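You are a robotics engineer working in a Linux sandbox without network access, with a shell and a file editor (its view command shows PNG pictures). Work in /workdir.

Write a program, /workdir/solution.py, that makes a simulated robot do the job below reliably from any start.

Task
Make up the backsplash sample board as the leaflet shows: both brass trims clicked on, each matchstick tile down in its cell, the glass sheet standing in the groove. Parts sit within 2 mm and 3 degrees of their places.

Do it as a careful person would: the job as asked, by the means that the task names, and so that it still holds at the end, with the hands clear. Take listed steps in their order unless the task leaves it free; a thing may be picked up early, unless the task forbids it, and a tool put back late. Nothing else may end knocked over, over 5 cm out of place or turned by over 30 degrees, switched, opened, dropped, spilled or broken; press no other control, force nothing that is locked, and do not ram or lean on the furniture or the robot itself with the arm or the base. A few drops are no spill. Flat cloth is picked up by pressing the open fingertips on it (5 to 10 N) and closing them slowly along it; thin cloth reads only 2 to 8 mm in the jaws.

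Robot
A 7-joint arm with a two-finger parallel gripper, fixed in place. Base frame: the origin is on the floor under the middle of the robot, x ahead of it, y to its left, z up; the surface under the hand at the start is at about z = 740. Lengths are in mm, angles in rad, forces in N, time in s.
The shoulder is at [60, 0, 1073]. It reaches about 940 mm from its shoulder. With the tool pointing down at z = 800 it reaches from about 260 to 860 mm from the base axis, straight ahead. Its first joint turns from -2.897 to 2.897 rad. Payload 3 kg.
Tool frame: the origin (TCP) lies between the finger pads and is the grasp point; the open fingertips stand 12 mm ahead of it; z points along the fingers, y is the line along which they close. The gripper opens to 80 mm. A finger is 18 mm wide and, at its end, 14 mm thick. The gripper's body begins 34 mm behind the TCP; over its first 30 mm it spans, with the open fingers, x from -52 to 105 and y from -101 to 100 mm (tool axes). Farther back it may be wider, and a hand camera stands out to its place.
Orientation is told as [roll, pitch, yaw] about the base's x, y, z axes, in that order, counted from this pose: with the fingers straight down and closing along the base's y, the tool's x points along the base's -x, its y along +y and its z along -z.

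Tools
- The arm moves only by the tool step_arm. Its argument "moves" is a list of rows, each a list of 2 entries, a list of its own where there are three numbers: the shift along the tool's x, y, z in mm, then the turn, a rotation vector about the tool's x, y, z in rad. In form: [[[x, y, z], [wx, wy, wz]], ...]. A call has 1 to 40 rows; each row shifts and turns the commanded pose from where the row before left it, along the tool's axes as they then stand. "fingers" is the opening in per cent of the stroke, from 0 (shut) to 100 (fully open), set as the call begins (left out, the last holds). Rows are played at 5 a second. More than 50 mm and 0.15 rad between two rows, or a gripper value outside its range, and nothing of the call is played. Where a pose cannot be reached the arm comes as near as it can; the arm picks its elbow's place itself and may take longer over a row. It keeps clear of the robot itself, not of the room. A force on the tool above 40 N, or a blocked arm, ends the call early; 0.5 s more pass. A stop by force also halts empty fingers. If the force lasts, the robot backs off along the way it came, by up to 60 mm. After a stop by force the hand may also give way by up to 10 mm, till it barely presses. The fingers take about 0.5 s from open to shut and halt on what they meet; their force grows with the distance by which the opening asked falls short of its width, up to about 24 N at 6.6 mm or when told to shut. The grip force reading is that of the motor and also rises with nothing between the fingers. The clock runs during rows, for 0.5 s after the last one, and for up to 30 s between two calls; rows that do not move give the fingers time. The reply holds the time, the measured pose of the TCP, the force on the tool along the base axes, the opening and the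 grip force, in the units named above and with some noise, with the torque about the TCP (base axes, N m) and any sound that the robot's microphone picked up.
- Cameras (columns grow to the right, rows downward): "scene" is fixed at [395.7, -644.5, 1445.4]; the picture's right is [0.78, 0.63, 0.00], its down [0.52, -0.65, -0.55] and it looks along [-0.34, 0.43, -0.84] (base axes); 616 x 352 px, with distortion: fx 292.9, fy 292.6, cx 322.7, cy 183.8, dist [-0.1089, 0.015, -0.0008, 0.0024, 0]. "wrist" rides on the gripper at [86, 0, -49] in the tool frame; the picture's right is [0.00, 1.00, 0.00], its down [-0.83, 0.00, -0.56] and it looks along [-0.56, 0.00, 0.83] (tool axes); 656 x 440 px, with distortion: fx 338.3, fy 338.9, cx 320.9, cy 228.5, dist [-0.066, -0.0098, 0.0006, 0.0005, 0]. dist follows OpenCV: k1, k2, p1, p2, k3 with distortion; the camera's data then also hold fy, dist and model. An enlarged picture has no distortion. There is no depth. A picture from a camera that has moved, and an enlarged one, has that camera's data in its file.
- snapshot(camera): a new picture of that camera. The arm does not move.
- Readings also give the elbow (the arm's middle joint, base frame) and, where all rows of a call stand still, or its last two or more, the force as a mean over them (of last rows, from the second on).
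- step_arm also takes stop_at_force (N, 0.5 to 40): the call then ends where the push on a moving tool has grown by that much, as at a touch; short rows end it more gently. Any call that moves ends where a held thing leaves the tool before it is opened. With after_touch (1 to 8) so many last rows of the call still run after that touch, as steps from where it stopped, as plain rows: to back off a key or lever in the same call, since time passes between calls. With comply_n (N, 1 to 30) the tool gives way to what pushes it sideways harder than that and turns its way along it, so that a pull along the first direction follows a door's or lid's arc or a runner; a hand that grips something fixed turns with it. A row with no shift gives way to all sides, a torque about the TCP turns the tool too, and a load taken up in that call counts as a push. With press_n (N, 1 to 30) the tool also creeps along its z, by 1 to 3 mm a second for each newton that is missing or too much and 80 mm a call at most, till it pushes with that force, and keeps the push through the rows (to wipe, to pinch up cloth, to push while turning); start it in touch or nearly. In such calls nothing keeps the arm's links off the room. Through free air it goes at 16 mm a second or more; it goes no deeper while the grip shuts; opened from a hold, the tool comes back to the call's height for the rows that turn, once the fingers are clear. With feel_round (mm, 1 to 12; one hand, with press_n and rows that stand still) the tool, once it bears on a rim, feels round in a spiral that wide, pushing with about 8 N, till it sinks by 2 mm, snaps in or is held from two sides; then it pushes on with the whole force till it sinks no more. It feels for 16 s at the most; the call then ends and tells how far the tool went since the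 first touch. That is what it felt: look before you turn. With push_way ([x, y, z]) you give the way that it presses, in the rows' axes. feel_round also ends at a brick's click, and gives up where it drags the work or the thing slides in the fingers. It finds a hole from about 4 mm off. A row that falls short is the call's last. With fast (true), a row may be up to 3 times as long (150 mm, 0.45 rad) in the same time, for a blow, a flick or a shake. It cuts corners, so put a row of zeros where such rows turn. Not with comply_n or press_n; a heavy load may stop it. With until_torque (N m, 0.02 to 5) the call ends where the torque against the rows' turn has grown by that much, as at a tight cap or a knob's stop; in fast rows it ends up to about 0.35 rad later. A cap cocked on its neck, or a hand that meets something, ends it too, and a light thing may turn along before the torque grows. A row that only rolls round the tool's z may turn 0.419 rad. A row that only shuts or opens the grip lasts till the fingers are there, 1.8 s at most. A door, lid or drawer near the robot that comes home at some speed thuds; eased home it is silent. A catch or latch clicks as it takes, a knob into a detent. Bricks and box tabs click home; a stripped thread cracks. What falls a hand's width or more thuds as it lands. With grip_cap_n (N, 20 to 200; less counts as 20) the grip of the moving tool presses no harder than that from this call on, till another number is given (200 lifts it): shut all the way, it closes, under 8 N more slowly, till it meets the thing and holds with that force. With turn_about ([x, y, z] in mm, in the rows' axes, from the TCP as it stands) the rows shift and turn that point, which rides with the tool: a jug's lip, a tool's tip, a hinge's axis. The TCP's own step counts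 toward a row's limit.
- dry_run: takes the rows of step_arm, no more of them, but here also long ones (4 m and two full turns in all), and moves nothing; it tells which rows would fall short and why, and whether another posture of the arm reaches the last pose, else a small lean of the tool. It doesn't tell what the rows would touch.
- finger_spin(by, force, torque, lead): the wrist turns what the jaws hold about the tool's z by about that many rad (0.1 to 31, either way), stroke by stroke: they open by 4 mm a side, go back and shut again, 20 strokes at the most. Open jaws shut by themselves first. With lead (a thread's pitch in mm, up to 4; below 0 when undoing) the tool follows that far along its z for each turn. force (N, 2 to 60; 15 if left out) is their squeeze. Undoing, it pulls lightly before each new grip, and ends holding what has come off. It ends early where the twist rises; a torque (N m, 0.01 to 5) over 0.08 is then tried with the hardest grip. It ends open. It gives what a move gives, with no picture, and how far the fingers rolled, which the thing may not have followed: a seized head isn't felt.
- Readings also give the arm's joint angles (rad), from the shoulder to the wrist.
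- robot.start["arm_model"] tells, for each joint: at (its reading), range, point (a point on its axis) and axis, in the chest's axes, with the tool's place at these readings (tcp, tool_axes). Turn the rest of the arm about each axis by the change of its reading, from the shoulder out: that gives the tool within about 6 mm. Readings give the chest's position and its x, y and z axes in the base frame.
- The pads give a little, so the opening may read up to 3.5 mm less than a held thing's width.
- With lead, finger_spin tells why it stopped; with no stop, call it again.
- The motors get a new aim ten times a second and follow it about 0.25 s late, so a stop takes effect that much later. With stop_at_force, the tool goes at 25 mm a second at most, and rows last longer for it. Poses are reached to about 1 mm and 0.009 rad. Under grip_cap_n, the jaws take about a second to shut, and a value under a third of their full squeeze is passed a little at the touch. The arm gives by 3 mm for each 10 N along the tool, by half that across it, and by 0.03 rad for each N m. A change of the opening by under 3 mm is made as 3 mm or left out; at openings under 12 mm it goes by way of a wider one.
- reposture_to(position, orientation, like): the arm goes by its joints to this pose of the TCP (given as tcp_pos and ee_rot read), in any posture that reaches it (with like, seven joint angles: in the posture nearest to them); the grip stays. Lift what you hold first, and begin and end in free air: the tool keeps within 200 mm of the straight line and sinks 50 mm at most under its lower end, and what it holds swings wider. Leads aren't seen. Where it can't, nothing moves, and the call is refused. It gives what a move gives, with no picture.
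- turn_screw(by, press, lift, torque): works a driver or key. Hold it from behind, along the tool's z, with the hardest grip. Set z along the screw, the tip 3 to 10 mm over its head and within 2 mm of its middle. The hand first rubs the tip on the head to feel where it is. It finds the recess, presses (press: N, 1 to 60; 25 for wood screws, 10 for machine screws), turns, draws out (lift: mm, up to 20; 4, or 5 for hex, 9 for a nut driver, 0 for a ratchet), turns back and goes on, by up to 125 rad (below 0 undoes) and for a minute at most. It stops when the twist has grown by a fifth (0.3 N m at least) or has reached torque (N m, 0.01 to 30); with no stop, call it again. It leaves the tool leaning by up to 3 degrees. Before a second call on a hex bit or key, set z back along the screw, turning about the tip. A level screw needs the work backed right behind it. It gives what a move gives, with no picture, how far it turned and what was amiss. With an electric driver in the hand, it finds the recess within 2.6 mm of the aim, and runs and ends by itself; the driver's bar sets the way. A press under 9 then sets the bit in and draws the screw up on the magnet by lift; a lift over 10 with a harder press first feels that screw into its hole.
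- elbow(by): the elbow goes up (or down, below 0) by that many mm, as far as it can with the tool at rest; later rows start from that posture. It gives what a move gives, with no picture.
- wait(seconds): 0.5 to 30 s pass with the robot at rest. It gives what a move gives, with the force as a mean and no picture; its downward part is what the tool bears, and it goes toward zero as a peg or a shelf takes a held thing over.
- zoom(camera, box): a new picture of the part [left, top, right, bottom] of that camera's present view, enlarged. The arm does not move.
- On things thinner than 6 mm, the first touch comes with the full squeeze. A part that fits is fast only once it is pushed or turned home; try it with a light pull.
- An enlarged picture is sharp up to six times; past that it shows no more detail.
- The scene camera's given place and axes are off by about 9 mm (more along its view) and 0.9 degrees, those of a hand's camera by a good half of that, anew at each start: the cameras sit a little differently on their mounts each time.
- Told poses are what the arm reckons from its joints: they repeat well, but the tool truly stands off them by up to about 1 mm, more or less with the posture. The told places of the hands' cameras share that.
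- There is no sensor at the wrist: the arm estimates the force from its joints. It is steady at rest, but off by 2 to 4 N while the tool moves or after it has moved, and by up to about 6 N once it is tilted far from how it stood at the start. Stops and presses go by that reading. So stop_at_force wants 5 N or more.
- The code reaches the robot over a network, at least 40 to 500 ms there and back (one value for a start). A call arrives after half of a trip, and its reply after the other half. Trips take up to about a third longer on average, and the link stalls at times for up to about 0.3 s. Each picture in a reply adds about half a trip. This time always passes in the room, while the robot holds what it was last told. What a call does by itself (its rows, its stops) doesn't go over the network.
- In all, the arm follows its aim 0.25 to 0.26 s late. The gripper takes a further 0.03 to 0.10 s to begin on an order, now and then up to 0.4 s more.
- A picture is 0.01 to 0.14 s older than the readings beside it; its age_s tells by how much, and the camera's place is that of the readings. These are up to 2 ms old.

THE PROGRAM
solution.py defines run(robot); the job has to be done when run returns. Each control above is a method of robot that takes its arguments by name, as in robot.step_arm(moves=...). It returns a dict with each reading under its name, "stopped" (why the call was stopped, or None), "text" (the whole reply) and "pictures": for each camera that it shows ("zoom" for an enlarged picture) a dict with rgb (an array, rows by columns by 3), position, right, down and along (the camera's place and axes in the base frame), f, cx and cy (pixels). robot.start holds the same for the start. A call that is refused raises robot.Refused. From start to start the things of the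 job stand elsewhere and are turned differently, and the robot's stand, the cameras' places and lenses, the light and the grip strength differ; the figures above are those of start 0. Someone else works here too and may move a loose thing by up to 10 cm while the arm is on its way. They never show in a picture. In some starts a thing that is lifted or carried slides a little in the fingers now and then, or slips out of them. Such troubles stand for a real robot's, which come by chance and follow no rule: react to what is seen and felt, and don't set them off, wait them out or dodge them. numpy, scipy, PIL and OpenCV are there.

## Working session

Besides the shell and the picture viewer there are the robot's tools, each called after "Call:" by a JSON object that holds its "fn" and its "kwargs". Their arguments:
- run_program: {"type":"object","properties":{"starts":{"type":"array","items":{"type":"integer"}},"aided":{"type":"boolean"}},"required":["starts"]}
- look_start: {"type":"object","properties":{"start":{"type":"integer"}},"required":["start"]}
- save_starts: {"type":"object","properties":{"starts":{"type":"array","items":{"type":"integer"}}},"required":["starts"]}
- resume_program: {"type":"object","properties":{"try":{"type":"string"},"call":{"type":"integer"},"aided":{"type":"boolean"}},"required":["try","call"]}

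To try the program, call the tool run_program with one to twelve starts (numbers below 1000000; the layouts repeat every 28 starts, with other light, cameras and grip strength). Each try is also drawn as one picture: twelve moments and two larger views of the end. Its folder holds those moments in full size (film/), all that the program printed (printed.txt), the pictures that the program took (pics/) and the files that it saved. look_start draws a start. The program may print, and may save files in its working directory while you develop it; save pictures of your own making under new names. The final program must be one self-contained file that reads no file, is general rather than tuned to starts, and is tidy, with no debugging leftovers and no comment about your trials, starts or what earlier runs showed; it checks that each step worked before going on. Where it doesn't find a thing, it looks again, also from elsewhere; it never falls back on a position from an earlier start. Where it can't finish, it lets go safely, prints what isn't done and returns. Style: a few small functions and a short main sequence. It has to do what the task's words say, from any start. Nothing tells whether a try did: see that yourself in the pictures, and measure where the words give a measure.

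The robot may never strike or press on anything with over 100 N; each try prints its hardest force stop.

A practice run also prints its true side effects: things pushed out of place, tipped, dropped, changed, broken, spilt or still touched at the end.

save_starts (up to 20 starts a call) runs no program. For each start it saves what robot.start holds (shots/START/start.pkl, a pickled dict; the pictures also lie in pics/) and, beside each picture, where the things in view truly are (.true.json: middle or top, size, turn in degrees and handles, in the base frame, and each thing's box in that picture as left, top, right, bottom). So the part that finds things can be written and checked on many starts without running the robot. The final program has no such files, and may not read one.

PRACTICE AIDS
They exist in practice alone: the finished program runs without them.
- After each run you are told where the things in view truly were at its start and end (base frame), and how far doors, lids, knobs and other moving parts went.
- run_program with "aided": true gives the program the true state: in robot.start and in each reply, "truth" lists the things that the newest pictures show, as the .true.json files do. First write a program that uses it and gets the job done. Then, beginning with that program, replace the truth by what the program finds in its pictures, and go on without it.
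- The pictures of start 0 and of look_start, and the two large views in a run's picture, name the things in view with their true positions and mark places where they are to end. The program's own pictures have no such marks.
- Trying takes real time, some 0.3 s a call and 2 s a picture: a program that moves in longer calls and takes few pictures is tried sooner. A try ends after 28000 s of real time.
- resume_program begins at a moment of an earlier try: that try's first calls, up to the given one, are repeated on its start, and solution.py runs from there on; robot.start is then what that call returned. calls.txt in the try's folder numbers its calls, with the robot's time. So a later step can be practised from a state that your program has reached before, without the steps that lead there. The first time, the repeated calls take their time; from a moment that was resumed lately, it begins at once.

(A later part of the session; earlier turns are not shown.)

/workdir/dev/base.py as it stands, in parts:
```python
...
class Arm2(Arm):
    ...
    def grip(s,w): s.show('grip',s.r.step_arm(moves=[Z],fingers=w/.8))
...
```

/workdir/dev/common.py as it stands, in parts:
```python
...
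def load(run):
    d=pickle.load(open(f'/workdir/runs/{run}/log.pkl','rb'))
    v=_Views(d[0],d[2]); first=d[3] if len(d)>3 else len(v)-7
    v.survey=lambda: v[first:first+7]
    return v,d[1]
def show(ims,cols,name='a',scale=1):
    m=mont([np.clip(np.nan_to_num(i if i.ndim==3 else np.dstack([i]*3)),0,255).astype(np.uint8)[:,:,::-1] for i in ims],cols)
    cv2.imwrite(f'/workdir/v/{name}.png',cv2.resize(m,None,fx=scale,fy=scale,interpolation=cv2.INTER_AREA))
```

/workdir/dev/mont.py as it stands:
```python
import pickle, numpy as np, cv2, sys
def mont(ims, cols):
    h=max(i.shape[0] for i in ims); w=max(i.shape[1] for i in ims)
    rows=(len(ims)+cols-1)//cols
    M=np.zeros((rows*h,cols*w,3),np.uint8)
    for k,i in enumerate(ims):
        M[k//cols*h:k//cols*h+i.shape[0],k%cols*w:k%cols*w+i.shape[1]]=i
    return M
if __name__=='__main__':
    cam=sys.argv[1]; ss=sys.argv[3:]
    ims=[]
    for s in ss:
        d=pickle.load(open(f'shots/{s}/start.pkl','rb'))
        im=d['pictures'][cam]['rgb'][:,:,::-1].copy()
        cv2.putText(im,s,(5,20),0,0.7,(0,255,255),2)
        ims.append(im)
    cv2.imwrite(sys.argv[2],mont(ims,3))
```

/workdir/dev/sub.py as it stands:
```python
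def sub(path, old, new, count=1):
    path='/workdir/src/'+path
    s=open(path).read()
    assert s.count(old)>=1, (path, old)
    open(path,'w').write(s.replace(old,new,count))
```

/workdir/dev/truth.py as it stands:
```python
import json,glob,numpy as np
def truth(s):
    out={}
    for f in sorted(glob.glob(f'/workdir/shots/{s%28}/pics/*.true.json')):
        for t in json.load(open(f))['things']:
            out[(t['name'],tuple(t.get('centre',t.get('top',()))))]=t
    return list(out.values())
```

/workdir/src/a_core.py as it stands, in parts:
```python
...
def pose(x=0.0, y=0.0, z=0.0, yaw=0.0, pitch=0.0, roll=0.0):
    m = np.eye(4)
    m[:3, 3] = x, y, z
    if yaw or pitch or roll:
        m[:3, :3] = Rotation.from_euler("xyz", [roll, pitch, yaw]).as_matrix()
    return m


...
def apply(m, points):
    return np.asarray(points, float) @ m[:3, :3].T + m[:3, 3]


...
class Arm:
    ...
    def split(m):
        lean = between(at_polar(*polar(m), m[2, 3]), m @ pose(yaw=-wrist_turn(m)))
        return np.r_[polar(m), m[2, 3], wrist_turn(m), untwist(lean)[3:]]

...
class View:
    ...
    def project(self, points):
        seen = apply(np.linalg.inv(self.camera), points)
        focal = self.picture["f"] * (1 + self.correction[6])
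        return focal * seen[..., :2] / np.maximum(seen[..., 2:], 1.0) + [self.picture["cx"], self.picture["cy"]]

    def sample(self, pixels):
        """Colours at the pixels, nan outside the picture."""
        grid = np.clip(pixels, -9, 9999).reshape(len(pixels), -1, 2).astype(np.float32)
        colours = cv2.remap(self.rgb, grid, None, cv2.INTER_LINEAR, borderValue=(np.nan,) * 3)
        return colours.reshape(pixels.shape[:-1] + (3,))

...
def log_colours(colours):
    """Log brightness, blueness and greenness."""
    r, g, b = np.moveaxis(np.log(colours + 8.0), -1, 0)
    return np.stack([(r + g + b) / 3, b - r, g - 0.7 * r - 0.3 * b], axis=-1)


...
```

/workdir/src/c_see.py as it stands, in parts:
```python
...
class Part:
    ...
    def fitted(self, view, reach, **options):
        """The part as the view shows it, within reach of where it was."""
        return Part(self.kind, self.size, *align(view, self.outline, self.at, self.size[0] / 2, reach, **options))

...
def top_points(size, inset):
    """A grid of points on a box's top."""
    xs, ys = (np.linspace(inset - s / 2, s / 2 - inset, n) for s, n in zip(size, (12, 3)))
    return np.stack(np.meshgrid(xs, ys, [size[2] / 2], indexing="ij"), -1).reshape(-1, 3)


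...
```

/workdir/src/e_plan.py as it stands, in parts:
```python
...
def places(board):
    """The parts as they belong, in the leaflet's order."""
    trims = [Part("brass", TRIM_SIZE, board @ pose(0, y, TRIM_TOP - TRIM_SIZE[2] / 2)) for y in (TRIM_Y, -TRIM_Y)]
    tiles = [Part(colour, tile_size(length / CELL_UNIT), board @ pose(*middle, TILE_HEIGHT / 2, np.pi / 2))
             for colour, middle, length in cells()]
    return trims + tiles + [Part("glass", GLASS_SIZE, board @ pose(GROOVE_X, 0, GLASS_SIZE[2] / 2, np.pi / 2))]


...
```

```bash
cd /workdir && cat src/f_act.py
```

```text
# ---------------------------------------------------------------- the handwork

class Fitter:
    """Fetches the parts and sets them on the board."""

    def __init__(self, arm, camera, bench):
        self.arm, self.camera, self.bench, self.surveys = arm, camera, bench, 0

    def path_to(self, hand, width):
        return self.bench.route(self.arm.aim, hand, finger_points(max(width, self.arm.width)))

    def go(self, hand, width):
        self.arm.travel(self.path_to(hand, width), fingers=opening(width))

    def ease_posture(self):
        if self.arm.twisted:
            self.go(at_polar(450, polar(self.bench.board)[1], SURFACE_Z + 280), self.arm.width)
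            self.arm.untwist_elbow()

    def look_at(self, part, margin):
        return self.camera.look(corners(part.at, np.add(part.size, margin)))

    def rise_over(self, at, heights):
        """Bring the camera over a place, to the first of the heights that has room for the hand."""
        distance, bearing = polar(at)
        yaws = (np.pi, 0.0, np.pi / 2, -np.pi / 2) if distance > 600 else (0.0, np.pi, np.pi / 2, -np.pi / 2)
        tops = self.bench.heights()
        for slant, height, yaw in itertools.product((0, 0.2, 0.35), heights, yaws):
            hand = overlook(np.clip(distance - slant * height, 300, 780), bearing, yaw, height)
            if self.bench.headroom(tops, hand, finger_points(STROKE)) > 15:
                path = self.path_to(hand, STROKE)
                if self.arm.can_follow(path):
                    return self.arm.travel(path, fingers=100)
        raise Trouble("there is no pose to look from")

    def look_at_glass(self, glass):
        """A view of the glass from the side that faces the board's middle."""
        side = min((glass.at @ pose(yaw=turn) for turn in (np.pi / 2, -np.pi / 2)),
                   key=lambda m: between(m, self.bench.board)[0, 3])
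        self.go(facing(raised(side, 25), 270), STROKE)
        return self.look_at(glass, 50)

    def search(self, goal):
        """Look over the whole table again."""
        LOG("survey again")
        self.surveys += 1
        views = list(survey(self.arm, self.camera, self.bench.board, self.surveys))
        if goal.kind == "glass":
            self.bench.find_glass(views)
        else:
            self.bench.take_stock(views)

    def find(self, goal, choices):
        """A loose part for the place; one that can be gripped as it lies comes first."""
        def awkward(part):
            heights = self.bench.heights([part])
            return [not any(free_grips(self.bench, heights, part, some)) for some in (choices, grips(part))]

        for _ in range(5):
            part = min((part for part in self.bench.loose if part.like(goal)), key=awkward, default=None)
            if part is None:
                self.search(goal)
            elif part.kind == "glass":
                seen = see_glass(self.look_at_glass(part), part)
                LOG("glass seen", seen.at[:3, 3], untwist(between(part.at, seen.at)) * [1, 1, 1, 57, 57, 57], seen.share)
                if seen.clear:
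                    part.at = pose(*seen.at[:2, 3], part.at[2, 3], yaw_of(seen.at))
                    return part
                self.bench.forget(part)
            elif part.clear:
                return part
            else:
                self.rise_over(part.at, (280, 350, 430))
                self.bench.take_stock([self.camera.look()])
                self.bench.forget(part)
        raise Trouble("it was not found")

    def stroke(self, plans):
        """Set the shut fingertips on a part and move them along a track, by the first of the plans
        that the arm can follow. Gives the track's end, or None if there is no such plan."""
        refused = []
        for hand, track in plans:
            if len(refused) == 40:
                break
            if any(hand is other for other in refused):
                continue
            approach = self.path_to(raised(hand, 30), 0)
            if not self.arm.can_follow(approach + [raised(hand, -3), pose(*track[-1]) @ hand]):
                refused.append(hand)
                continue
            LOG("slide", hand[:3, 3], polar(hand)[0], "by", track[-1], "turn", wrist_turn(hand), "tilt", np.arccos(hand[2, 2]), "refused", len(refused))
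            self.arm.travel(approach, fingers=0)
            self.arm.move(raised(hand, 12))
            touched = not self.arm.move(raised(hand, -4), step=1.5, stop_at_force=5)
            LOG("touched", touched, self.arm.aim[2, 3] - hand[2, 3])
            if touched and self.arm.aim[2, 3] < hand[2, 3] + 6:
                poses = [self.arm.aim] + [pose(*shift) @ self.arm.aim for shift in track]
                self.arm.follow([m for a, b in zip(poses, poses[1:]) for m in line(a, b, 5)], stop_at_force=18)
                LOG("slid", self.arm.reading["force"], self.arm.reading["stopped"])
            self.arm.rise(50)
            return track[-1]
        LOG("NO STROKE", len(refused))
        return None

    def first_grip(self, part, choices):
        """The first of the grips that is free and that the arm can get to, or None."""
        for grip in itertools.islice(free_grips(self.bench, self.bench.heights([part]), part, choices), 12):
            hand = part.at @ grip.hand
            if self.arm.can_follow(self.path_to(raised(hand, 75), grip.gape) + [raised(hand, -2)]):
                LOG("grip", part.at[:2, 3], polar(part.at)[0], grip.hand[:2, 3], grip.span, grip.gape, "turn", wrist_turn(hand), "q", self.arm.reading["joint angles"])
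                return grip
        return None

    def checked_grip(self, part, grip):
        """The grip as the fingers feel it and the camera shows it; None if the part is not properly in it."""
        span = self.arm.width + PAD_GIVE
        if grip.span == part.size[1] and abs(span - part.size[2]) < 0.8:
            part.upset = True
            return replace(grip, span=part.size[2])
        if abs(span - grip.span) > 2.0:
            return None
        if part.kind == "glass" or not part.on_table:
            return grip
        view = self.look_at(replace(part, at=self.arm.measured @ np.linalg.inv(grip.hand)), (30, 30, 10))
        held = replace(part, at=view.hand @ np.linalg.inv(grip.hand))
        seen = held.fitted(view, 0.0, refine="xy", windows=(2.5, 1.2, 0.7))
        shifted = max(support(view, seen.outline, pose(*view.hand[:3, 0] * shift) @ seen.at) for shift in (-3, 3))
        LOG("in hand", between(view.hand, seen.at)[:3, 3], (between(view.hand, seen.at) - between(view.hand, held.at))[:2, 3], seen.share, shifted, TRUTH(view.hand))
        return replace(grip, hand=between(seen.at, view.hand)) if seen.share > max(0.55, shifted + 0.08) else None

    def pick(self, part, grip):
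        """Take the part and tell how it is held; None, with the hand clear again, if that fails."""
        self.go(raised(part.at @ grip.hand, 75), grip.gape)
        if part.kind != "glass":
            view = self.look_at(part, (40, 40, 0))
            seen = confirm(view, part)
            LOG("hover", seen and (untwist(between(part.at, seen.at))[[0, 1, 5]] * [1, 1, 57], round(seen.share, 2)), TRUTH(part.at))
            if seen is None:
                return None
            part.at, part.upset = seen.at, part.kind == "brass" and shows_slot(view, seen)
        hand = part.at @ grip.hand
        self.arm.move(raised(hand, 42 if part.kind == "glass" else 16))
        if self.arm.move(hand, step=3, settle=1, stop_at_force=7):
            self.arm.fingers(0)
            LOG("gripped", grip.span, self.arm.width, self.arm.reading["grasp_force"], self.arm.measured[2, 3] - hand[2, 3], "UPSET" * int(part.upset))
            held = self.checked_grip(part, grip)
            if held:
                return held
            self.arm.fingers(grip.gape)
        LOG("PICK FAILED", self.arm.reading["stopped"])
        self.arm.rise(60)
        return None

    def bring(self, part, grip, hand):
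        """Carry the held part to a pose of the hand. If it slips out, it will be looked for under the hand."""
        load = under(replace(part, at=np.linalg.inv(grip.hand)), 6.0)
        self.bench.forget(part)
        try:
            self.arm.travel(self.bench.route(self.arm.aim, hand, np.vstack([load, finger_points(grip.span)])))
            if self.arm.width < grip.span - 3.5:
                raise Trouble("it slipped out of the fingers")
        except Trouble:
            fallen = pose(*self.arm.aim[:2, 3], part.at[2, 3], yaw_of(self.arm.aim @ np.linalg.inv(grip.hand)))
            self.bench.loose.append(replace(part, at=fallen, share=0.0))
            raise

    def set_down(self, grip, hand):
        """Lower the held part till it is at its height or touches, and let go."""
        self.arm.move(raised(hand, 8), settle=1)
        self.arm.move(hand, step=2, settle=1, stop_at_force=6)
        LOG("down", self.arm.measured[:3, 3] - hand[:3, 3], hand[2, 3], self.arm.reading["force"], bool(self.arm.reading["stopped"]))
        self.arm.fingers(grip.span + RELEASE)
        self.arm.rise(30)

    def lay_over(self, part, grip, choices):
        """Lay the held part down where it can be taken in a better way, and roll it over if it is upset."""
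        choices = tipping_touches(part, grip.span) if part.upset else choices
        hand = next(layovers(self.bench, part, grip, choices), part.at @ grip.hand)
        LOG("layover", hand[:2, 3], "UPSET" * int(part.upset))
        self.bring(part, grip, raised(hand, 16))
        self.set_down(grip, hand)
        part.at = raised(hand, -0.5) @ np.linalg.inv(grip.hand)
        self.bench.loose.append(part)
        if part.upset:
            heights = self.bench.heights([part])
            self.stroke(plan for plan in rolls(part, grip.span) if can_touch(self.bench, heights, plan[0]))

    def fetch(self, goal):
        """Get a part for the place into the fingers; gives the part and how it is held."""
        choices = useful_grips(self.bench, goal)
        for _ in range(14):
            self.ease_posture()
            part = self.find(goal, choices)
            useful = self.first_grip(part, choices)
            grip = useful or self.first_grip(part, grips(part))
            held = grip and self.pick(part, grip)
            if held and useful and not part.upset:
                return part, held
            if held:
                self.lay_over(part, held, choices)
            elif grip is None:
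                shift = self.stroke(drags(self.bench, part))
                if shift is None:
                    self.bench.forget(part)
                else:
                    part.at = pose(*shift[:2]) @ part.at
            part.share = 0.0
        raise Trouble("it could not be picked up")

    def carry(self, part, goal, grip):
        """Bring the held part over its place; gives the pose at which to let it go."""
        hand = max(set_downs(self.bench, self.bench.heights([part]), goal, grip), default=None,
                   key=lambda m: (round(m[2, 2], 3), -abs(wrist_turn(m) - wrist_turn(self.arm.aim))))
        if hand is None:
            raise Trouble("there is no room to set it down")
        self.bring(part, grip, raised(hand, 32 if goal.kind == "glass" else 16))
        return hand

    def press(self, goal):
        """Press on the middle of a tile or a trim; gives how far its top stays above where it belongs."""
        heights, hands = self.bench.heights(), touches(goal, [0], [0], (0, 0.18, -0.18, 0.35, -0.35, 0.55, -0.55))
        hand = min((hand for hand in hands if can_touch(self.bench, heights, hand)), default=None,
                   key=lambda m: (-round(m[2, 2], 3), abs(wrist_turn(m) - wrist_turn(self.arm.aim))))
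        if hand is None:
            raise Trouble("there is no room to press it home")
        self.go(raised(hand, 28), 0)
        self.arm.move(raised(hand, 14))
        self.arm.move(raised(hand, -9), step=2, stop_at_force=26 if goal.kind == "brass" else 8)
        height = self.arm.measured[2, 3] - hand[2, 3]
        LOG("pressed", height, self.arm.reading["force"], self.arm.snaps, "tilt", np.arccos(min(1, hand[2, 2])))
        self.arm.rise(70)
        return height

    def square_up(self, goal):
        """Push a part that is caught on the ribs or the rail over its place, from each side in turn."""
        for start, end in sweeps(self.bench, goal):
            self.go(raised(start, 25), 0)
            free = self.arm.move(start, step=2, settle=1, stop_at_force=5)
            if free:
                self.arm.move(end, step=2, stop_at_force=8)
            LOG("sweep", between(goal.at, end)[:3, 3], np.arccos(min(1, end[2, 2])), free, self.arm.reading["stopped"] and self.arm.reading["force"])
            self.arm.rise(30)

    def seat(self, goal):
        """Press a tile or a trim home, squaring it up if it is caught, and taking it off if that fails."""
        snaps = self.arm.snaps
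        for attempt in range(4):
            if attempt:
                self.square_up(goal)
            height = self.press(goal)
            seen = goal.fitted(self.look_at(goal, (40, 40, 0)), 0.0, windows=(2.0, 1.2, 0.7))
            LOG("laid", untwist(between(goal.at, seen.at))[[0, 1, 5]] * [1, 1, 57], seen.share, TRUTH(goal.at))
            if self.arm.snaps > snaps if goal.kind == "brass" else abs(height) < 1.2 and seen.clear:
                return
            self.rise_over(goal.at, (190, 240, 300))
            seen = locate(self.look_at(goal, (70, 70, 0)), replace(goal, at=raised(goal.at, max(height, 0.0))), 9.0)
            LOG("NOT SEATED", untwist(between(goal.at, seen.at))[[0, 1, 5]] * [1, 1, 57], seen.share, TRUTH(goal.at))
            if seen.clear and gap(seen.at, goal.at) < 2.0:
                return
            if not seen.clear and height < 1.2:
                raise Trouble("it is not in its place")
        if self.take_off(seen, goal):
            raise Trouble("it did not go home")
        self.press(goal)

    def take_off(self, part, goal):
        """Lift a part that lies astray off the board and lay it on the table; False if it gives no hold."""
        grip = self.first_grip(part, grips(part))
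        held = grip and self.pick(part, grip)
        if held:
            self.lay_over(part, held, useful_grips(self.bench, goal))
        return bool(held)

    def lower_glass(self, goal, hand):
        """Lower the glass into the groove, feeling along it if an end is caught; True once it is in."""
        for offset in [(0, 0), (2.5, 0), (-2.5, 0), (0, 2), (0, -2), (5, 0), (-5, 0), (8, 0), (-8, 0)]:
            aim = pose(*goal.at[:3, :2] @ offset) @ hand
            self.arm.move(raised(aim, 32), settle=1)
            self.arm.move(raised(aim, -4), step=2, stop_at_force=6)
            LOG("glass down", offset, self.arm.measured[2, 3] - hand[2, 3], self.arm.reading["force"], self.arm.reading["torque"])
            if self.arm.measured[2, 3] < hand[2, 3] + 10:
                return True
            self.arm.rise(hand[2, 3] + 32 - self.arm.aim[2, 3])
        return False

    def glass_error(self, goal):
        """How far the middle of the glass's top is from its place, in the glass's axes, with the
        tiles in the same view as the reference."""
        view = self.look_at_glass(goal)
        seen = see_glass(view, goal)
        if not seen.clear:
            raise Trouble("it does not show in the groove")
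        tiles = [(tile, tile.fitted(view, 3.0)) for tile in self.bench.laid if tile.kind != "brass"]
        drifts = [between(tile.at, fit.at)[:3, 3] for tile, fit in tiles if fit.share > 0.7]
        top = np.array([0, 0, GLASS_SIZE[2] / 2])
        return apply(between(goal.at, seen.at), top) - top - np.median(drifts or [np.zeros(3)], axis=0)

    def stand_glass(self, goal, grip):
        """Let go of the glass in the groove, and set it again till it stands upright in the middle."""
        self.bench.laid.append(goal)
        for _ in range(4):
            self.arm.rise(-1.5)
            hand = raised(self.arm.aim, 2.0)
            self.arm.fingers(grip.gape)
            self.arm.rise(70)
            along, across, up = self.glass_error(goal)
            LOG("glass error", along, across, up)
            if abs(along) < 1.0 and abs(across) < 2.2 and abs(up) < 2.5:
                return
            self.go(raised(hand, 60), grip.gape)
            if self.arm.move(hand, step=5, settle=1, stop_at_force=7):
                self.arm.fingers(0)
                hand = pose(*-along * goal.at[:3, 0]) @ hand
                self.arm.rise(3.0)
                self.arm.move(raised(hand, 3.0), settle=1, stop_at_force=6)
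                self.arm.move(raised(self.arm.aim, -16), step=2, stop_at_force=6)
        self.arm.fingers(grip.gape)
        self.arm.rise(70)

    def fit(self, goal):
        """Put one part in its place."""
        part, grip = self.fetch(goal)
        hand = self.carry(part, goal, grip)
        if goal.kind != "glass":
            self.set_down(grip, hand)
            self.seat(goal)
            self.bench.laid.append(goal)
        elif self.lower_glass(goal, hand):
            self.stand_glass(goal, grip)
        else:
            self.bring(part, grip, raised(part.at @ grip.hand, 32))
            self.bench.loose.append(part)
            raise Trouble("it does not go into the groove")

    def make_up(self, goals):
        """Put the parts in their places one after the other, with a few tries for each."""
        for goal in goals:
            LOG("=====", goals.index(goal), goal.kind, goal.size[0], "call", _CALLS[0])
            for _ in range(3):
                try:
                    if goal not in self.bench.laid:
                        self.fit(goal)
                except Trouble as trouble:
                    LOG("TROUBLE", trouble, self.arm.reading["text"][:900].replace("\n", " | "))
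                    print(f"{goal.kind} part: {trouble}")
                    self.arm.let_go()

    def amiss(self, goals):
        """The parts that were not laid, or that a last look does not show in their places."""
        self.rise_over(self.bench.board, (330, 430))
        view = self.camera.look(corners(self.bench.board, (330, 330, 0)))
        seen = [see_glass(view, goal) if goal.kind == "glass" else goal.fitted(view, 3.0) for goal in goals]
        for goal, fit in zip(goals, seen):
            LOG("final", goal.kind, untwist(between(goal.at, fit.at))[[0, 1, 5]] * [1, 1, 57], fit.share)
        return [goal for goal, fit in zip(goals, seen)
                if goal not in self.bench.laid or not fit.clear or gap(fit.at, goal.at) > 3.5]


def run(robot):
    arm = Arm(robot)
    camera = Camera(arm)
    try:
        board = calibrate(arm, camera)
        LOG("SURVEY")
        fitter = Fitter(arm, camera, map_bench(arm, camera, board))
        LOG("board", board[:2, 3], np.degrees(yaw_of(board)), len(fitter.bench.loose))
        goals = places(board)
        fitter.make_up(goals)
        amiss = [f"part {goals.index(goal) + 1} ({goal.kind})" for goal in fitter.amiss(goals)]
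        print("Not done: " + ", ".join(amiss) if amiss else "The board is made up.")
    except Trouble as trouble:
        arm.let_go()
        print(f"Not done: the board is not known to be made up, for {trouble}.")
```

```bash
cd /workdir && cat dev/sub.py dev/common.py dev/hooks.py dev/showlog.py dev/t_plan.py dev/t_inhand2.py; ls runs | tail -30; cat dev/ev.py
```

```text
def sub(path, old, new, count=1):
    path='/workdir/src/'+path
    s=open(path).read()
    assert s.count(old)>=1, (path, old)
    open(path,'w').write(s.replace(old,new,count))
import pickle,sys,glob,time
sys.path.insert(0,'/workdir/dev')
from truth import truth
from mont import mont
import glob as _g
for _f in sorted(_g.glob('/workdir/src/*.py')): exec(compile(open(_f).read(),_f,'exec'))
np.set_printoptions(precision=2,suppress=True,linewidth=190)
def LOG(*a): pass
def TRUTH(*a): return ""
def _pic(p):
    return dict(p,rgb=cv2.imdecode(p['rgb'],1)) if p['rgb'].ndim<3 else p
class _Views:
    def __init__(s,log,corr): s.log,s.corr=log,corr
    def __len__(s): return len(s.log)
    def __getitem__(s,k):
        if isinstance(k,slice): return [s[i] for i in range(*k.indices(len(s)))]
        return View(_pic(s.log[k][0]),s.corr,s.log[k][1])
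def load(run):
    d=pickle.load(open(f'/workdir/runs/{run}/log.pkl','rb'))
    v=_Views(d[0],d[2]); first=d[3] if len(d)>3 else len(v)-7
    v.survey=lambda: v[first:first+7]
    return v,d[1]
def show(ims,cols,name='a',scale=1):
    m=mont([np.clip(np.nan_to_num(i if i.ndim==3 else np.dstack([i]*3)),0,255).astype(np.uint8)[:,:,::-1] for i in ims],cols)
    cv2.imwrite(f'/workdir/v/{name}.png',cv2.resize(m,None,fx=scale,fy=scale,interpolation=cv2.INTER_AREA))


import pickle, time as _time, traceback as _tb
np.set_printoptions(precision=2, suppress=True, linewidth=200)
_LOG = open("log.txt", "w")
_VIEWS, _CALLS, _STATE = [], [0], {}
def LOG(*a):
    print(*[round(float(x), 2) if isinstance(x, (float, np.floating)) else x for x in a], file=_LOG, flush=True)
def TRUTH(at):
    T = _STATE.get("truth")
    if not T: return ""
    T = T["things"] if isinstance(T, dict) else T
    T = [t for t in T if "centre" in t]
    if not T: return ""
    t = min(T, key=lambda t: np.linalg.norm(np.array(t["centre"]) - at[:3, 3]))
    m = between(at, pose(*t["centre"], np.radians(t["yaw"])))
    return "| true %s %s yaw %.0f tilt %s" % (t["name"][:6], np.round(m[:3, 3], 1), np.degrees(wrap(yaw_of(m), 0, np.pi)), t["tilt"])
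_look = Camera.look
def _rec(self, points=None):
    v = _look(self, points)
    _STATE["correction"] = self.correction
    pic = dict(v.picture); pic["rgb"] = cv2.imencode(".png", np.ascontiguousarray(pic["rgb"]))[1]
    _VIEWS.append((pic, v.width))
    LOG("  view", len(_VIEWS) - 1, "t", self.arm.reading["t"], "call", _CALLS[0])
    return v
Camera.look = _rec
_init = Bench.__init__
def _bench(self, board, views):
    _STATE["board"], _STATE["survey"] = board, len(_VIEWS) - len(views)
    _init(self, board, views)
Bench.__init__ = _bench
class _Counted:
    def __init__(self, robot): self._r = robot
    def __getattr__(self, name):
        f = getattr(self._r, name)
        if name in ("start", "Refused"): return f
        def call(**k):
            _CALLS[0] += 1
            r = f(**k)
            if name == "zoom": _STATE["truth"] = r.get("truth")
            if name == "step_arm" and (r.get("heard") or r["stopped"] and "stop_at_force" not in k or "40" in str(r["stopped"])):
                LOG("  EVENT", _CALLS[0], r["t"], r.get("heard"), r["stopped"], r["tcp_pos"], r["width"])
            return r
        return call
_run = run
def run(robot):
    try:
        _run(_Counted(robot))
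    except Exception:
        LOG(_tb.format_exc()); raise
    finally:
        pickle.dump((_VIEWS, _STATE.get("board"), _STATE.get("correction"), _STATE.get("survey")), open("log.pkl", "wb"))
exec(open('/workdir/dev/common.py').read())
ims=[]
for spec in sys.argv[3:]:
    run,idx=spec.split(':'); v,_=load(run)
    for k in idx.split(','):
        im=cv2.resize(v[int(k)].rgb,(656,440)); cv2.putText(im,f'{run}:{k}',(5,22),0,0.8,(255,0,255),2); ims.append(im)
show(ims,int(sys.argv[1]),scale=float(sys.argv[2]))
exec(open('/workdir/dev/common.py').read())
for run in sys.argv[1:]:
    views,board=load(run); b=Bench(board,views.survey()); out=[]
    for k,goal in enumerate(places(board)):
        t=time.time(); ch=useful_grips(b,goal)
        c=[p for p in b.loose if p.like(goal)]
        if not c or not ch: out.append(f'{k}:MISSING {len(ch)}'); continue
        aw=lambda p:[not any(free_grips(b,b.heights([p]),p,s)) for s in (ch,grips(p))]
        p=min(c,key=aw)
        if aw(p)[1]:
            d=next(drags(b,p),None)
            out.append(f'{k}:{p.kind}{p.size[0]:.0f} r{polar(p.at)[0]:.0f} '+('NONE' if d is None else f'd{np.linalg.norm(d[1][-1]):.0f} t{np.arccos(d[0][2,2]):.2f}'))
        elif aw(p)[0]:
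            h=next(layovers(b,p,next(free_grips(b,b.heights([p]),p,grips(p))),ch),None); out.append(f'{k}:lay '+('NONE' if h is None else ''))
        b.loose.remove(p); b.laid.append(goal)
    print(run,'; '.join(out))
exec(open('/workdir/dev/common.py').read())
import re
R=[]
for run in [f'018_start{s}' for s in range(12)]+[f'025_start{s}' for s in range(12,20)]:
    v,_=load(run)
    for sec in open(f'/workdir/runs/{run}/log.txt').read().split('=====')[3:19]:
        ls=sec.split('\n'); kind,L=ls[0].split()[1],float(ls[0].split()[2]); g=None
        for i,l in enumerate(ls):
            if l.startswith('in hand') and ls[i-2].startswith('gripped') and '| true' in l:
                span=float(ls[i-2].split()[1]); view=v[int(ls[i-1].split()[1])]
                nums=[np.array(m.split(),float) for m in re.findall(r'\[([^\]]*)\]',l)]
                if np.abs(nums[2][:2]-nums[0][:2]).max()>6: continue
                nominal=view.hand@pose(*(nums[0][:2]-nums[1]),nums[0][2],np.pi/2*(span>20))
                size=(L,15.,10.); P=lambda at:Part(kind,size,at); o=dict(windows=(2.5,1.2,.7))
                lev=nominal.copy(); lev[2,3]=745
                a=P(nominal).fitted(view,0,refine='xy',**o); b=P(lev).fitted(view,0,refine='xy',**o)
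                c=b.fitted(view,0,refine='xyz',windows=(1.2,.7,.5))
                if b.share>.8: R.append([span>20,nominal[2,3]-745,nums[2][0],*[between(view.hand,f.at)[0,3] for f in (a,b,c)],c.at[2,3]-745,polar(view.hand)[0],L,int(run.split('start')[1])])
R=np.array(R); pickle.dump(R,open('/workdir/dev/inhand.pkl','wb'))
for ends in (0,1):
    r=R[R[:,0]==ends]; print('ends',ends,len(r),'hand dz sd %.2f range'%r[:,1].std(),r[:,1].min().round(1),r[:,1].max().round(1),'fit z mean %.2f sd %.2f'%(r[:,6].mean(),r[:,6].std()))
    for k,n in ((3,'nominal'),(4,'measured'),(5,'xyz')):
        e=r[:,k]-r[:,2]; print('  ',n,'vs truth mean %.2f sd %.2f max %.1f'%(e.mean(),e.std(),np.abs(e).max()),'| vs xyz sd %.2f max %.1f'%((r[:,k]-r[:,5]).std(),np.abs(r[:,k]-r[:,5]).max()))
r=R[R[:,0]==0]; print('per start z',[ (int(s),round(r[r[:,9]==s,6].mean(),1),round(r[r[:,9]==s,6].std(),1)) for s in np.unique(r[:,9])])
015_start0
016_start0
017_start0
018_start0
018_start1
018_start10
018_start11
018_start2
018_start3
018_start4
018_start5
018_start6
018_start7
018_start8
018_start9
019_start2
019_start4
020_start4
021_start4
022_start4
023_start7
024_start7
025_start12
025_start13
025_start14
025_start15
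025_start16
025_start17
025_start18
025_start19
import sys,re
def sections(run):
    out=[];cur=['head']
    for l in open(f'/workdir/runs/{run}/log.txt'):
        l=l.rstrip()
        if l.startswith('====='): out.append(cur);cur=[]
        cur.append(l)
    out.append(cur); return out
if __name__=='__main__':
  if ':' in sys.argv[1]:
    n=int(sys.argv[2]) if len(sys.argv)>2 and sys.argv[2].isdigit() else 40
    for spec in [a for a in sys.argv[1:] if ':' in a]:
        run,idx=spec.split(':')
        for k in idx.split(','):
            L=[];v=''
            for l in sections(run)[int(k)+1]:
                if l.startswith('  view'): v+='v'+l.split()[1]+' '; continue
                if l.startswith('final'): continue
                l=re.sub(r'np.float64|array|\s(?=\s)','',l); l=re.sub(r' q \[.*','',l)
                if len(v)>24: v=v[:10]+'..'+v[-10:]
                L.append((v+l)[:170]); v=''
            print(run,'\n'.join(L[:n]))
  else:
    for run in sys.argv[1:]:
        run=run.split('/')[-1]; s=[]
        for sec in sections(run)[1:]:
            t='\n'.join(sec)
            c={k:t.count(p) for k,p in dict(sv='survey again',pf='PICK FAILED',hn='hover None',ns='NOT SEATED',tr='TROUBLE',sl='\nslide',lo='layover',slip='left the tool',f40='limit at 40 N',sw='\nsweep',ge='glass error',up='UPSET',rp='reposture').items()}
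            c={k:v for k,v in c.items() if v}
            if c: s.append(sec[0].split()[1]+':'+','.join(f'{k}{v if v>1 else ""}' for k,v in c.items()))
        print(run,' '.join(s))
```

```bash
cd /workdir && python dev/ev.py runs/025_start16 runs/025_start17 | cut -c1-400 | head -80
```

```text
025_start16 2:ns4,sw12,rp 3:pf,ns4,sw12 4:sv9,tr3,slip2,rp 5:tr,slip2,rp 13:ns,sw4 15:ns5,tr,lo,sw16 16:ns12,tr3,lo3,sw36 18:ge,rp
025_start17 0:ns4,tr,lo,sw12 4:sl 6:pf 8:pf 11:sv41,tr3,rp27 13:rp 15:sl 16:sl 18:ge
```

```bash
cd /workdir && python dev/ev.py 025_start16:4,5 40 | cut -c1-260; python dev/showlog.py 2 0.9 025_start16:44,45
```

```text
025_start16 ===== 4 blue 74.0 call 267
grip [450.87 143.5 ] 416.38 [0. 0.] 74.0 80.0 turn -0.3
v42 hover (([ 0.05, -1.04, -0.13]), (1.0)) | true medium [0.5 0.1 0. ] yaw -1 tilt 0
gripped 74.0 73.3 24.6 -0.31
v43 in hand [ 0.36 0.19 -10.4 ] [0.36 0.19] 1.0 0.45 | true medium [ 1. 0.1 -10.2] yaw 90 tilt 0
 EVENT 275 630.8 None stopped in row 10: the held thing left the tool; the commanded pose is now the measured one [591.9, 32.9, 809.0] 0.0
TROUBLE the arm did not get where it was sent t: 630.8 | tcp_pos: [591.9, 32.9, 809.0] | ee_rot: [0.003, 0.004, 0.007] | force: [0.0, -1.0, 0.8] | torque: [0.2, -0.1, 0.0
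v44 survey again
v45 v46 v4..9 v50 v51 survey again
v52 v53 v5..6 v57 v58 survey again
v59 v60 v6..3 v64 v65 survey again
v66 v67 v6..0 v71 v72 TROUBLE it was not found t: 757.5 | tcp_pos: [624.3, -357.3, 1085.8] | ee_rot: [-0.003, 0.501, 2.576] | force: [1.4, 1.2, 1.1] | mean force: [1.36, 
reposture [0.108, -0.222, -0.01, 2.459, -0.005, 0.906, 0.009] [ 0.43 0.06 -0.3 -0. 0. -0. ] None
survey again
v73 v74 v7..7 v78 v79 survey again
v80 v81 v8..4 v85 v86 survey again
v87 v88 v8..1 v92 v93 survey again
v94 v95 v9.. v99 v100 survey again
v101 v102 ..v106 v107 TROUBLE it was not found t: 924.0 | tcp_pos: [619.0, -213.0, 1086.2] | ee_rot: [0.001, 0.503, 2.779] | force: [1.6, 1.5, -0.1] | mean force: [1.54, 
025_start16 ===== 5 white 100.0 call 409
reposture [0.098, -0.227, 0.0, 2.461, -0.002, 0.908, 0.003] [ 0.19 -0.02 0.74 -0. 0. -0. ] None
grip [ 615.72 -325.88] 644.22 [0. 0.] 15.0 29.0 turn 2.01
v108 hover (([ 0.64, 2.08, -0.32]), (1.0)) | true long m [0.7 1.8 0. ] yaw -1 tilt 0
gripped 15.0 14.3 24.2 -0.42
v109 in hand [ 0.53 0.09 -10.4 ] [0.53 0.09] 1.0 0.64 | true long m [ -0.9 -0.4 -10.2] yaw 0 tilt 0
 EVENT 419 950.4 None stopped in row 7: the held thing left the tool; the commanded pose is now the measured one [614.0, -324.7, 869.8] 0.0
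TROUBLE the arm did not get where it was sent t: 950.4 | tcp_pos: [614.0, -324.7, 869.8] | ee_rot: [-0.002, 0.0, 1.475] | force: [1.2, 0.1, -0.7] | torque: [0.04, 0.2, 0.
v110 grip [ 600.31 -321.06] 628.5 [-26. 0.] 15.0 29.0 turn 2.04
v111 hover (([-1.03, 1.04, -0.04]), (1.0)) | true long m [-1.1 1.2 0. ] yaw 0 tilt 0
gripped 15.0 14.0 23.9 -0.11
v112 in hand [ 26.98 0.19 -10.4 ] [0.98 0.19] 0.97 0.85 | true long m [ 26.2 -0.7 -10.7] yaw 0 tilt 0
down [ 0.39 -0.12 4.41] 784.0 [0.8, 0.2, -0.1] True
pressed -0.29 [1.5, 0.8, 0.5] 2 tilt 0.0
v113 laid [-0.35 0.44 0.05] 1.0 | true long m [-0.2 0.1 0. ] yaw -0 tilt 0
```

View /workdir/v/a.png

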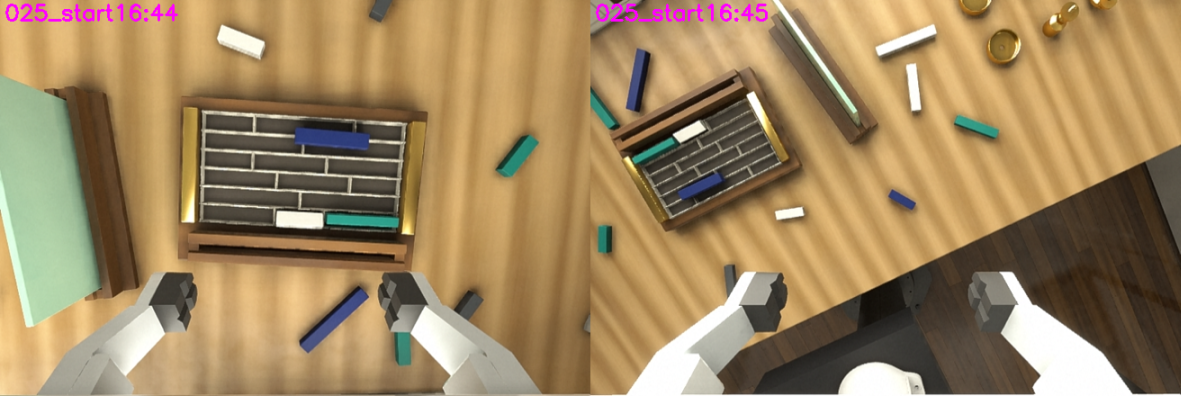

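```bash
cd /workdir && grep -H "EVENT.*left the tool" runs/*/log.txt | cut -c1-200; grep -l "left the tool" runs/*/calls.txt 2>/dev/null; ls runs | wc -l; grep -H "slipped" runs/*/log.txt | cut -c1-120
python - <<'E'
exec(open('/workdir/dev/sub.py').read())
sub('f_act.py','''        held = replace(part, at=view.hand @ np.linalg.inv(grip.hand))
        seen = held.fitted(view, 0.0, refine="xy", windows=(2.5, 1.2, 0.7))
''','''        held = replace(part, at=view.hand @ np.linalg.inv(grip.hand))
        held.at[2, 3] = part.at[2, 3]
        seen = held.fitted(view, 0.0, refine="xy", windows=(2.5, 1.2, 0.7))
        seen = seen.fitted(view, 0.0, refine="xyz", windows=(1.2, 0.7, 0.5))
''')
E
python dev/ev.py 025_start16:2,3,15,16 14 | cut -c1-200
```

```text
runs/016_start0/log.txt:  EVENT 485 1090.1 None stopped in row 4: the held thing left the tool; the commanded pose is now the measured one [621.5, -189.3, 886.6] 0.0
runs/018_start3/log.txt:  EVENT 38 72.4 None stopped in row 4: the held thing left the tool; the commanded pose is now the measured one [786.2, 201.0, 831.9] 0.0
runs/025_start16/log.txt:  EVENT 275 630.8 None stopped in row 10: the held thing left the tool; the commanded pose is now the measured one [591.9, 32.9, 809.0] 0.0
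runs/025_start16/log.txt:  EVENT 419 950.4 None stopped in row 7: the held thing left the tool; the commanded pose is now the measured one [614.0, -324.7, 869.8] 0.0
54
025_start16 ===== 2 teal 74.0 call 64
reposture [0.094, -0.225, 0.0, 2.461, 0.009, 0.906, -0.009] [0.32 0.02 0.39 0.01 0. 0. ] None
grip [659.94 303.29] 672.24 [0. 0.] 74.0 80.0 turn 1.73
v21 hover (([-1. , -0.33, -0.48]), (1.0)) | true medium [-0.7 -1.1 0. ] yaw -0 tilt 0
gripped 74.0 73.3 24.3 -1.63
v22 in hand [ 3.09 0.87 -10.4 ] [3.09 0.87] 0.93 0.41 | true medium [ 0.3 0. -8.5] yaw -90 tilt 0
down [ 0.55 -0.87 -0.35] 785.6 [1.0, -0.8, 1.0] False
pressed 6.45 [1.0, -0.2, 0.2] 2 tilt 0.0
v23 laid [ 1.39 0.9 -0.1 ] 0.84 | true medium [-0.3 1. 3. ] yaw -0 tilt 71
v24 NOT SEATED [-0.72 2.72 -0.09] 1.0 | true medium [-0.3 1. 3. ] yaw -0 tilt 71
sweep [46. 0. 20.] 0.0 True None
sweep [-46. -0. 18.6] 0.0 True None
sweep [-0. 14.5 18.6] 0.0 True None
sweep [ 0. -6.69 22.88] 0.55 True None
025_start16 ===== 3 white 48.0 call 165
grip [451.99 44.41] 394.5 [0. 0.] 48.0 62.0 turn 2.48
v31 hover (([-1. , 0.29, 0. ]), (1.0)) | true short [-1.2 -0.7 0. ] yaw -0 tilt 0
gripped 48.0 47.3 24.1 -0.51
v32 in hand [ 1.21 0.32 -10.4 ] [1.21 0.32] 1.0 0.5 | true short [-0.3 0.2 -9.9] yaw 90 tilt 0
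down [0.48 0.05 4.06] 784.0 [-0.3, -0.7, 2.6] True
pressed 5.56 [0.1, 0.2, 1.4] 2 tilt 0.0
v33 laid [ 0.67 -1. -1.11] 0.77 | true short [-0.3 -3.9 3. ] yaw -1 tilt 31
v34 NOT SEATED [ 0.3 -2.18 -1.42] 0.95 | true short [-0.3 -3.9 3. ] yaw -1 tilt 31
sweep [33. -0. 18.6] 0.0 False [1.6, -0.3, 1.2]
sweep [-33. -0. 18.6] 0.0 True None
sweep [ 0. 14.5 18.6] 0.0 True None
sweep [ 0. -6.69 22.88] 0.55 True None
pressed 5.08 [0.2, -1.2, 1.8] 2 tilt 0.0
025_start16 ===== 15 white 48.0 call 617
grip [446.26 -21.45] 386.86 [0. 0.] 15.0 29.0 turn 1.33
v143 hover (([-0.55, 1.58, -0.15]), (1.0)) | true short [-0.9 1. 0. ] yaw -0 tilt 0
gripped 15.0 14.3 24.1 -0.36
v144 in hand [ 0.7 0.15 -10.4 ] [0.7 0.15] 0.98 0.84 | true short [ -0.5 -0.4 -10.3] yaw -0 tilt 0
down [-0.11 0.48 6.86] 784.0 [0.2, 0.6, 1.6] True
pressed 10.06 [0.6, 0.8, 2.3] 2 tilt 0.0
v145 laid [-0.55 -0.35 0.76] 0.57 | true short [-2.2 -1. 9. ] yaw -0 tilt 23
v146 NOT SEATED [-1.53 -0.06 0.27] 0.78 | true short [-2.2 -1. 9. ] yaw -0 tilt 23
sweep [33. -0. 20.] 0.0 True None
sweep [-33. -0. 18.6] 0.0 False [0.1, 0.7, 0.8]
sweep [ 0. 14.5 18.6] 0.0 True None
sweep [ -0. -14.5 18.6] 0.0 True None
pressed 12.14 [2.4, -0.4, 1.7] 2 tilt 0.0
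025_start16 ===== 16 grey 100.0 call 762
grip [363.81 141.2 ] 335.02 [0. 0.] 15.0 29.0 turn -0.84
v159 hover (([-0.62, -0.74, -0.16]), (1.0)) | true long m [ 0.6 -1. 0. ] yaw 0 tilt 0
gripped 15.0 14.3 23.8 -0.04
v160 in hand [ 0.68 0.21 -10.4 ] [0.68 0.21] 1.0 0.64 | true long m [ 1.6 0.1 -10.2] yaw 0 tilt 0
down [ 0.39 -0.23 3.36] 784.0 [0.3, -0.7, 1.7] True
pressed 11.76 [1.5, 0.3, 1.3] 2 tilt 0.0
v161 laid [ 0.41 -0.72 -0.02] 0.64 | true long m [-0.2 -0.9 11. ] yaw -0 tilt 4
v162 NOT SEATED [ 1. -0.68 0.27] 1.0 | true long m [-0.2 -0.9 11. ] yaw -0 tilt 4
sweep [59. 0. 18.6] 0.0 True None
sweep [-59. -0. 18.6] 0.0 True None
sweep [ 0. 14.5 18.6] 0.0 True None
sweep [ 0. -14.5 18.6] 0.0 True None
pressed 10.19 [0.9, 0.0, 1.3] 2 tilt 0.0
```

```bash
cd /workdir && cat > dev/t_floor.py <<'E'
exec(open('/workdir/dev/common.py').read())
import re
ims=[]
for run in [f'018_start{s}' for s in range(0,12)]+[f'025_start{s}' for s in (12,13,14,15,18,19)]:
    v,board=load(run); G=places(board)
    secs=open(f'/workdir/runs/{run}/log.txt').read().split('=====')
    # view after laying step 6 (grey 100): cells in row 3 are empty
    ls=secs[7].split('\n'); idx=[int(ls[i-1].split()[1]) for i,l in enumerate(ls) if l.startswith('laid')]
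    if not idx: continue
    view=v[idx[-1]]; g=G[6]
    top=np.nanmedian(log_colours(view.sample(view.project(apply(g.at,top_points(g.size,3))))),axis=0)
    fl=np.nanmedian(log_colours(view.sample(view.project(apply(g.at@pose(0,19,-10),top_points(g.size,6))))),axis=0)
    print(run,'grey',top,'floor',fl,'diff',top-fl)
    if len(ims)<6: ims.append(cv2.resize(view.rgb,(500,330)))
show(ims,3)
E
python dev/t_floor.py; cat dev/exp9.py
```

```text
018_start0 grey [4.63 0.1  0.02] floor [ 4.31 -0.13 -0.02] diff [0.33 0.23 0.04]
018_start1 grey [4.53 0.06 0.03] floor [ 4.2  -0.16 -0.01] diff [0.33 0.22 0.04]
018_start2 grey [ 4.4  -0.01 -0.01] floor [ 4.13 -0.24 -0.05] diff [0.26 0.23 0.04]
018_start3 grey [ 4.78 -0.1  -0.01] floor [ 4.52 -0.26 -0.04] diff [0.26 0.16 0.03]
018_start4 grey [ 4.67 -0.02  0.01] floor [ 4.31 -0.22 -0.03] diff [0.36 0.2  0.04]
018_start5 grey [4.46 0.03 0.04] floor [ 4.2  -0.19 -0.  ] diff [0.26 0.22 0.04]
018_start6 grey [4.59 0.06 0.01] floor [ 4.34 -0.16 -0.03] diff [0.25 0.22 0.04]
018_start7 grey [4.56 0.03 0.01] floor [ 4.24 -0.2  -0.03] diff [0.31 0.23 0.04]
018_start8 grey [ 4.62 -0.08 -0.02] floor [ 4.24 -0.3  -0.06] diff [0.39 0.23 0.04]
018_start9 grey [ 4.41 -0.01  0.01] floor [ 4.13 -0.23 -0.03] diff [0.28 0.22 0.04]
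018_start10 grey [ 4.74 -0.06 -0.  ] floor [ 4.44 -0.27 -0.04] diff [0.31 0.21 0.04]
018_start11 grey [4.43 0.14 0.04] floor [ 4.23 -0.07  0.  ] diff [0.2  0.21 0.04]
025_start12 grey [ 4.41 -0.03 -0.01] floor [ 4.08 -0.25 -0.05] diff [0.33 0.21 0.04]
025_start13 grey [ 4.61  0.03 -0.01] floor [ 4.28 -0.21 -0.05] diff [0.32 0.24 0.04]
025_start14 grey [4.46 0.04 0.04] floor [ 4.11 -0.17  0.  ] diff [0.35 0.22 0.04]
025_start15 grey [4.62 0.08 0.03] floor [ 4.29 -0.13 -0.01] diff [0.33 0.22 0.04]
025_start18 grey [4.58 0.06 0.02] floor [ 4.2  -0.16 -0.02] diff [0.38 0.21 0.04]
025_start19 grey [ 4.53 -0.07 -0.02] floor [ 4.28 -0.29 -0.06] diff [0.25 0.22 0.04]

_mk=Fitter.make_up
_rng=np.random.default_rng(3)
def _make_up(self,goals):
    def upset(goal,n):
        part,grip=self.fetch(goal)
        for k in range(n):
            if k:
                part.share=0; cand=part.at
                self.rise_over(cand,(280,350)); self.bench.take_stock([self.camera.look()])
                part=min((p for p in self.bench.loose if p.like(goal)),key=lambda p:np.linalg.norm((p.at-cand)[:2,3]))
                grip=self.pick(part,self.first_grip(part,grips(part)))
            part.upset=True; self.lay_over(part,grip,[]); part.share=0; part.upset=False
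        self.bench.loose.remove(part); self.bench.loose.append(part)
    LOG('upsetting'); upset(goals[5],1)
    _mk(self,goals)
Fitter.make_up=_make_up
_carry=Fitter.carry; _done=set()
def _c(self,part,goal,grip):
    hand=_carry(self,part,goal,grip)
    if id(goal) in _done : return hand
    _done.add(id(goal))
    if goal.kind=='glass': return pose(*goal.at[:3,0]*1.7)@hand
    a=_rng.uniform(0,6.28); r=_rng.uniform(3,6.5); d=np.array([np.cos(a),np.sin(a),0])*r
    LOG('INJECT',d[:2]); return pose(*goal.at[:3,:3]@d)@hand
Fitter.carry=_c
```

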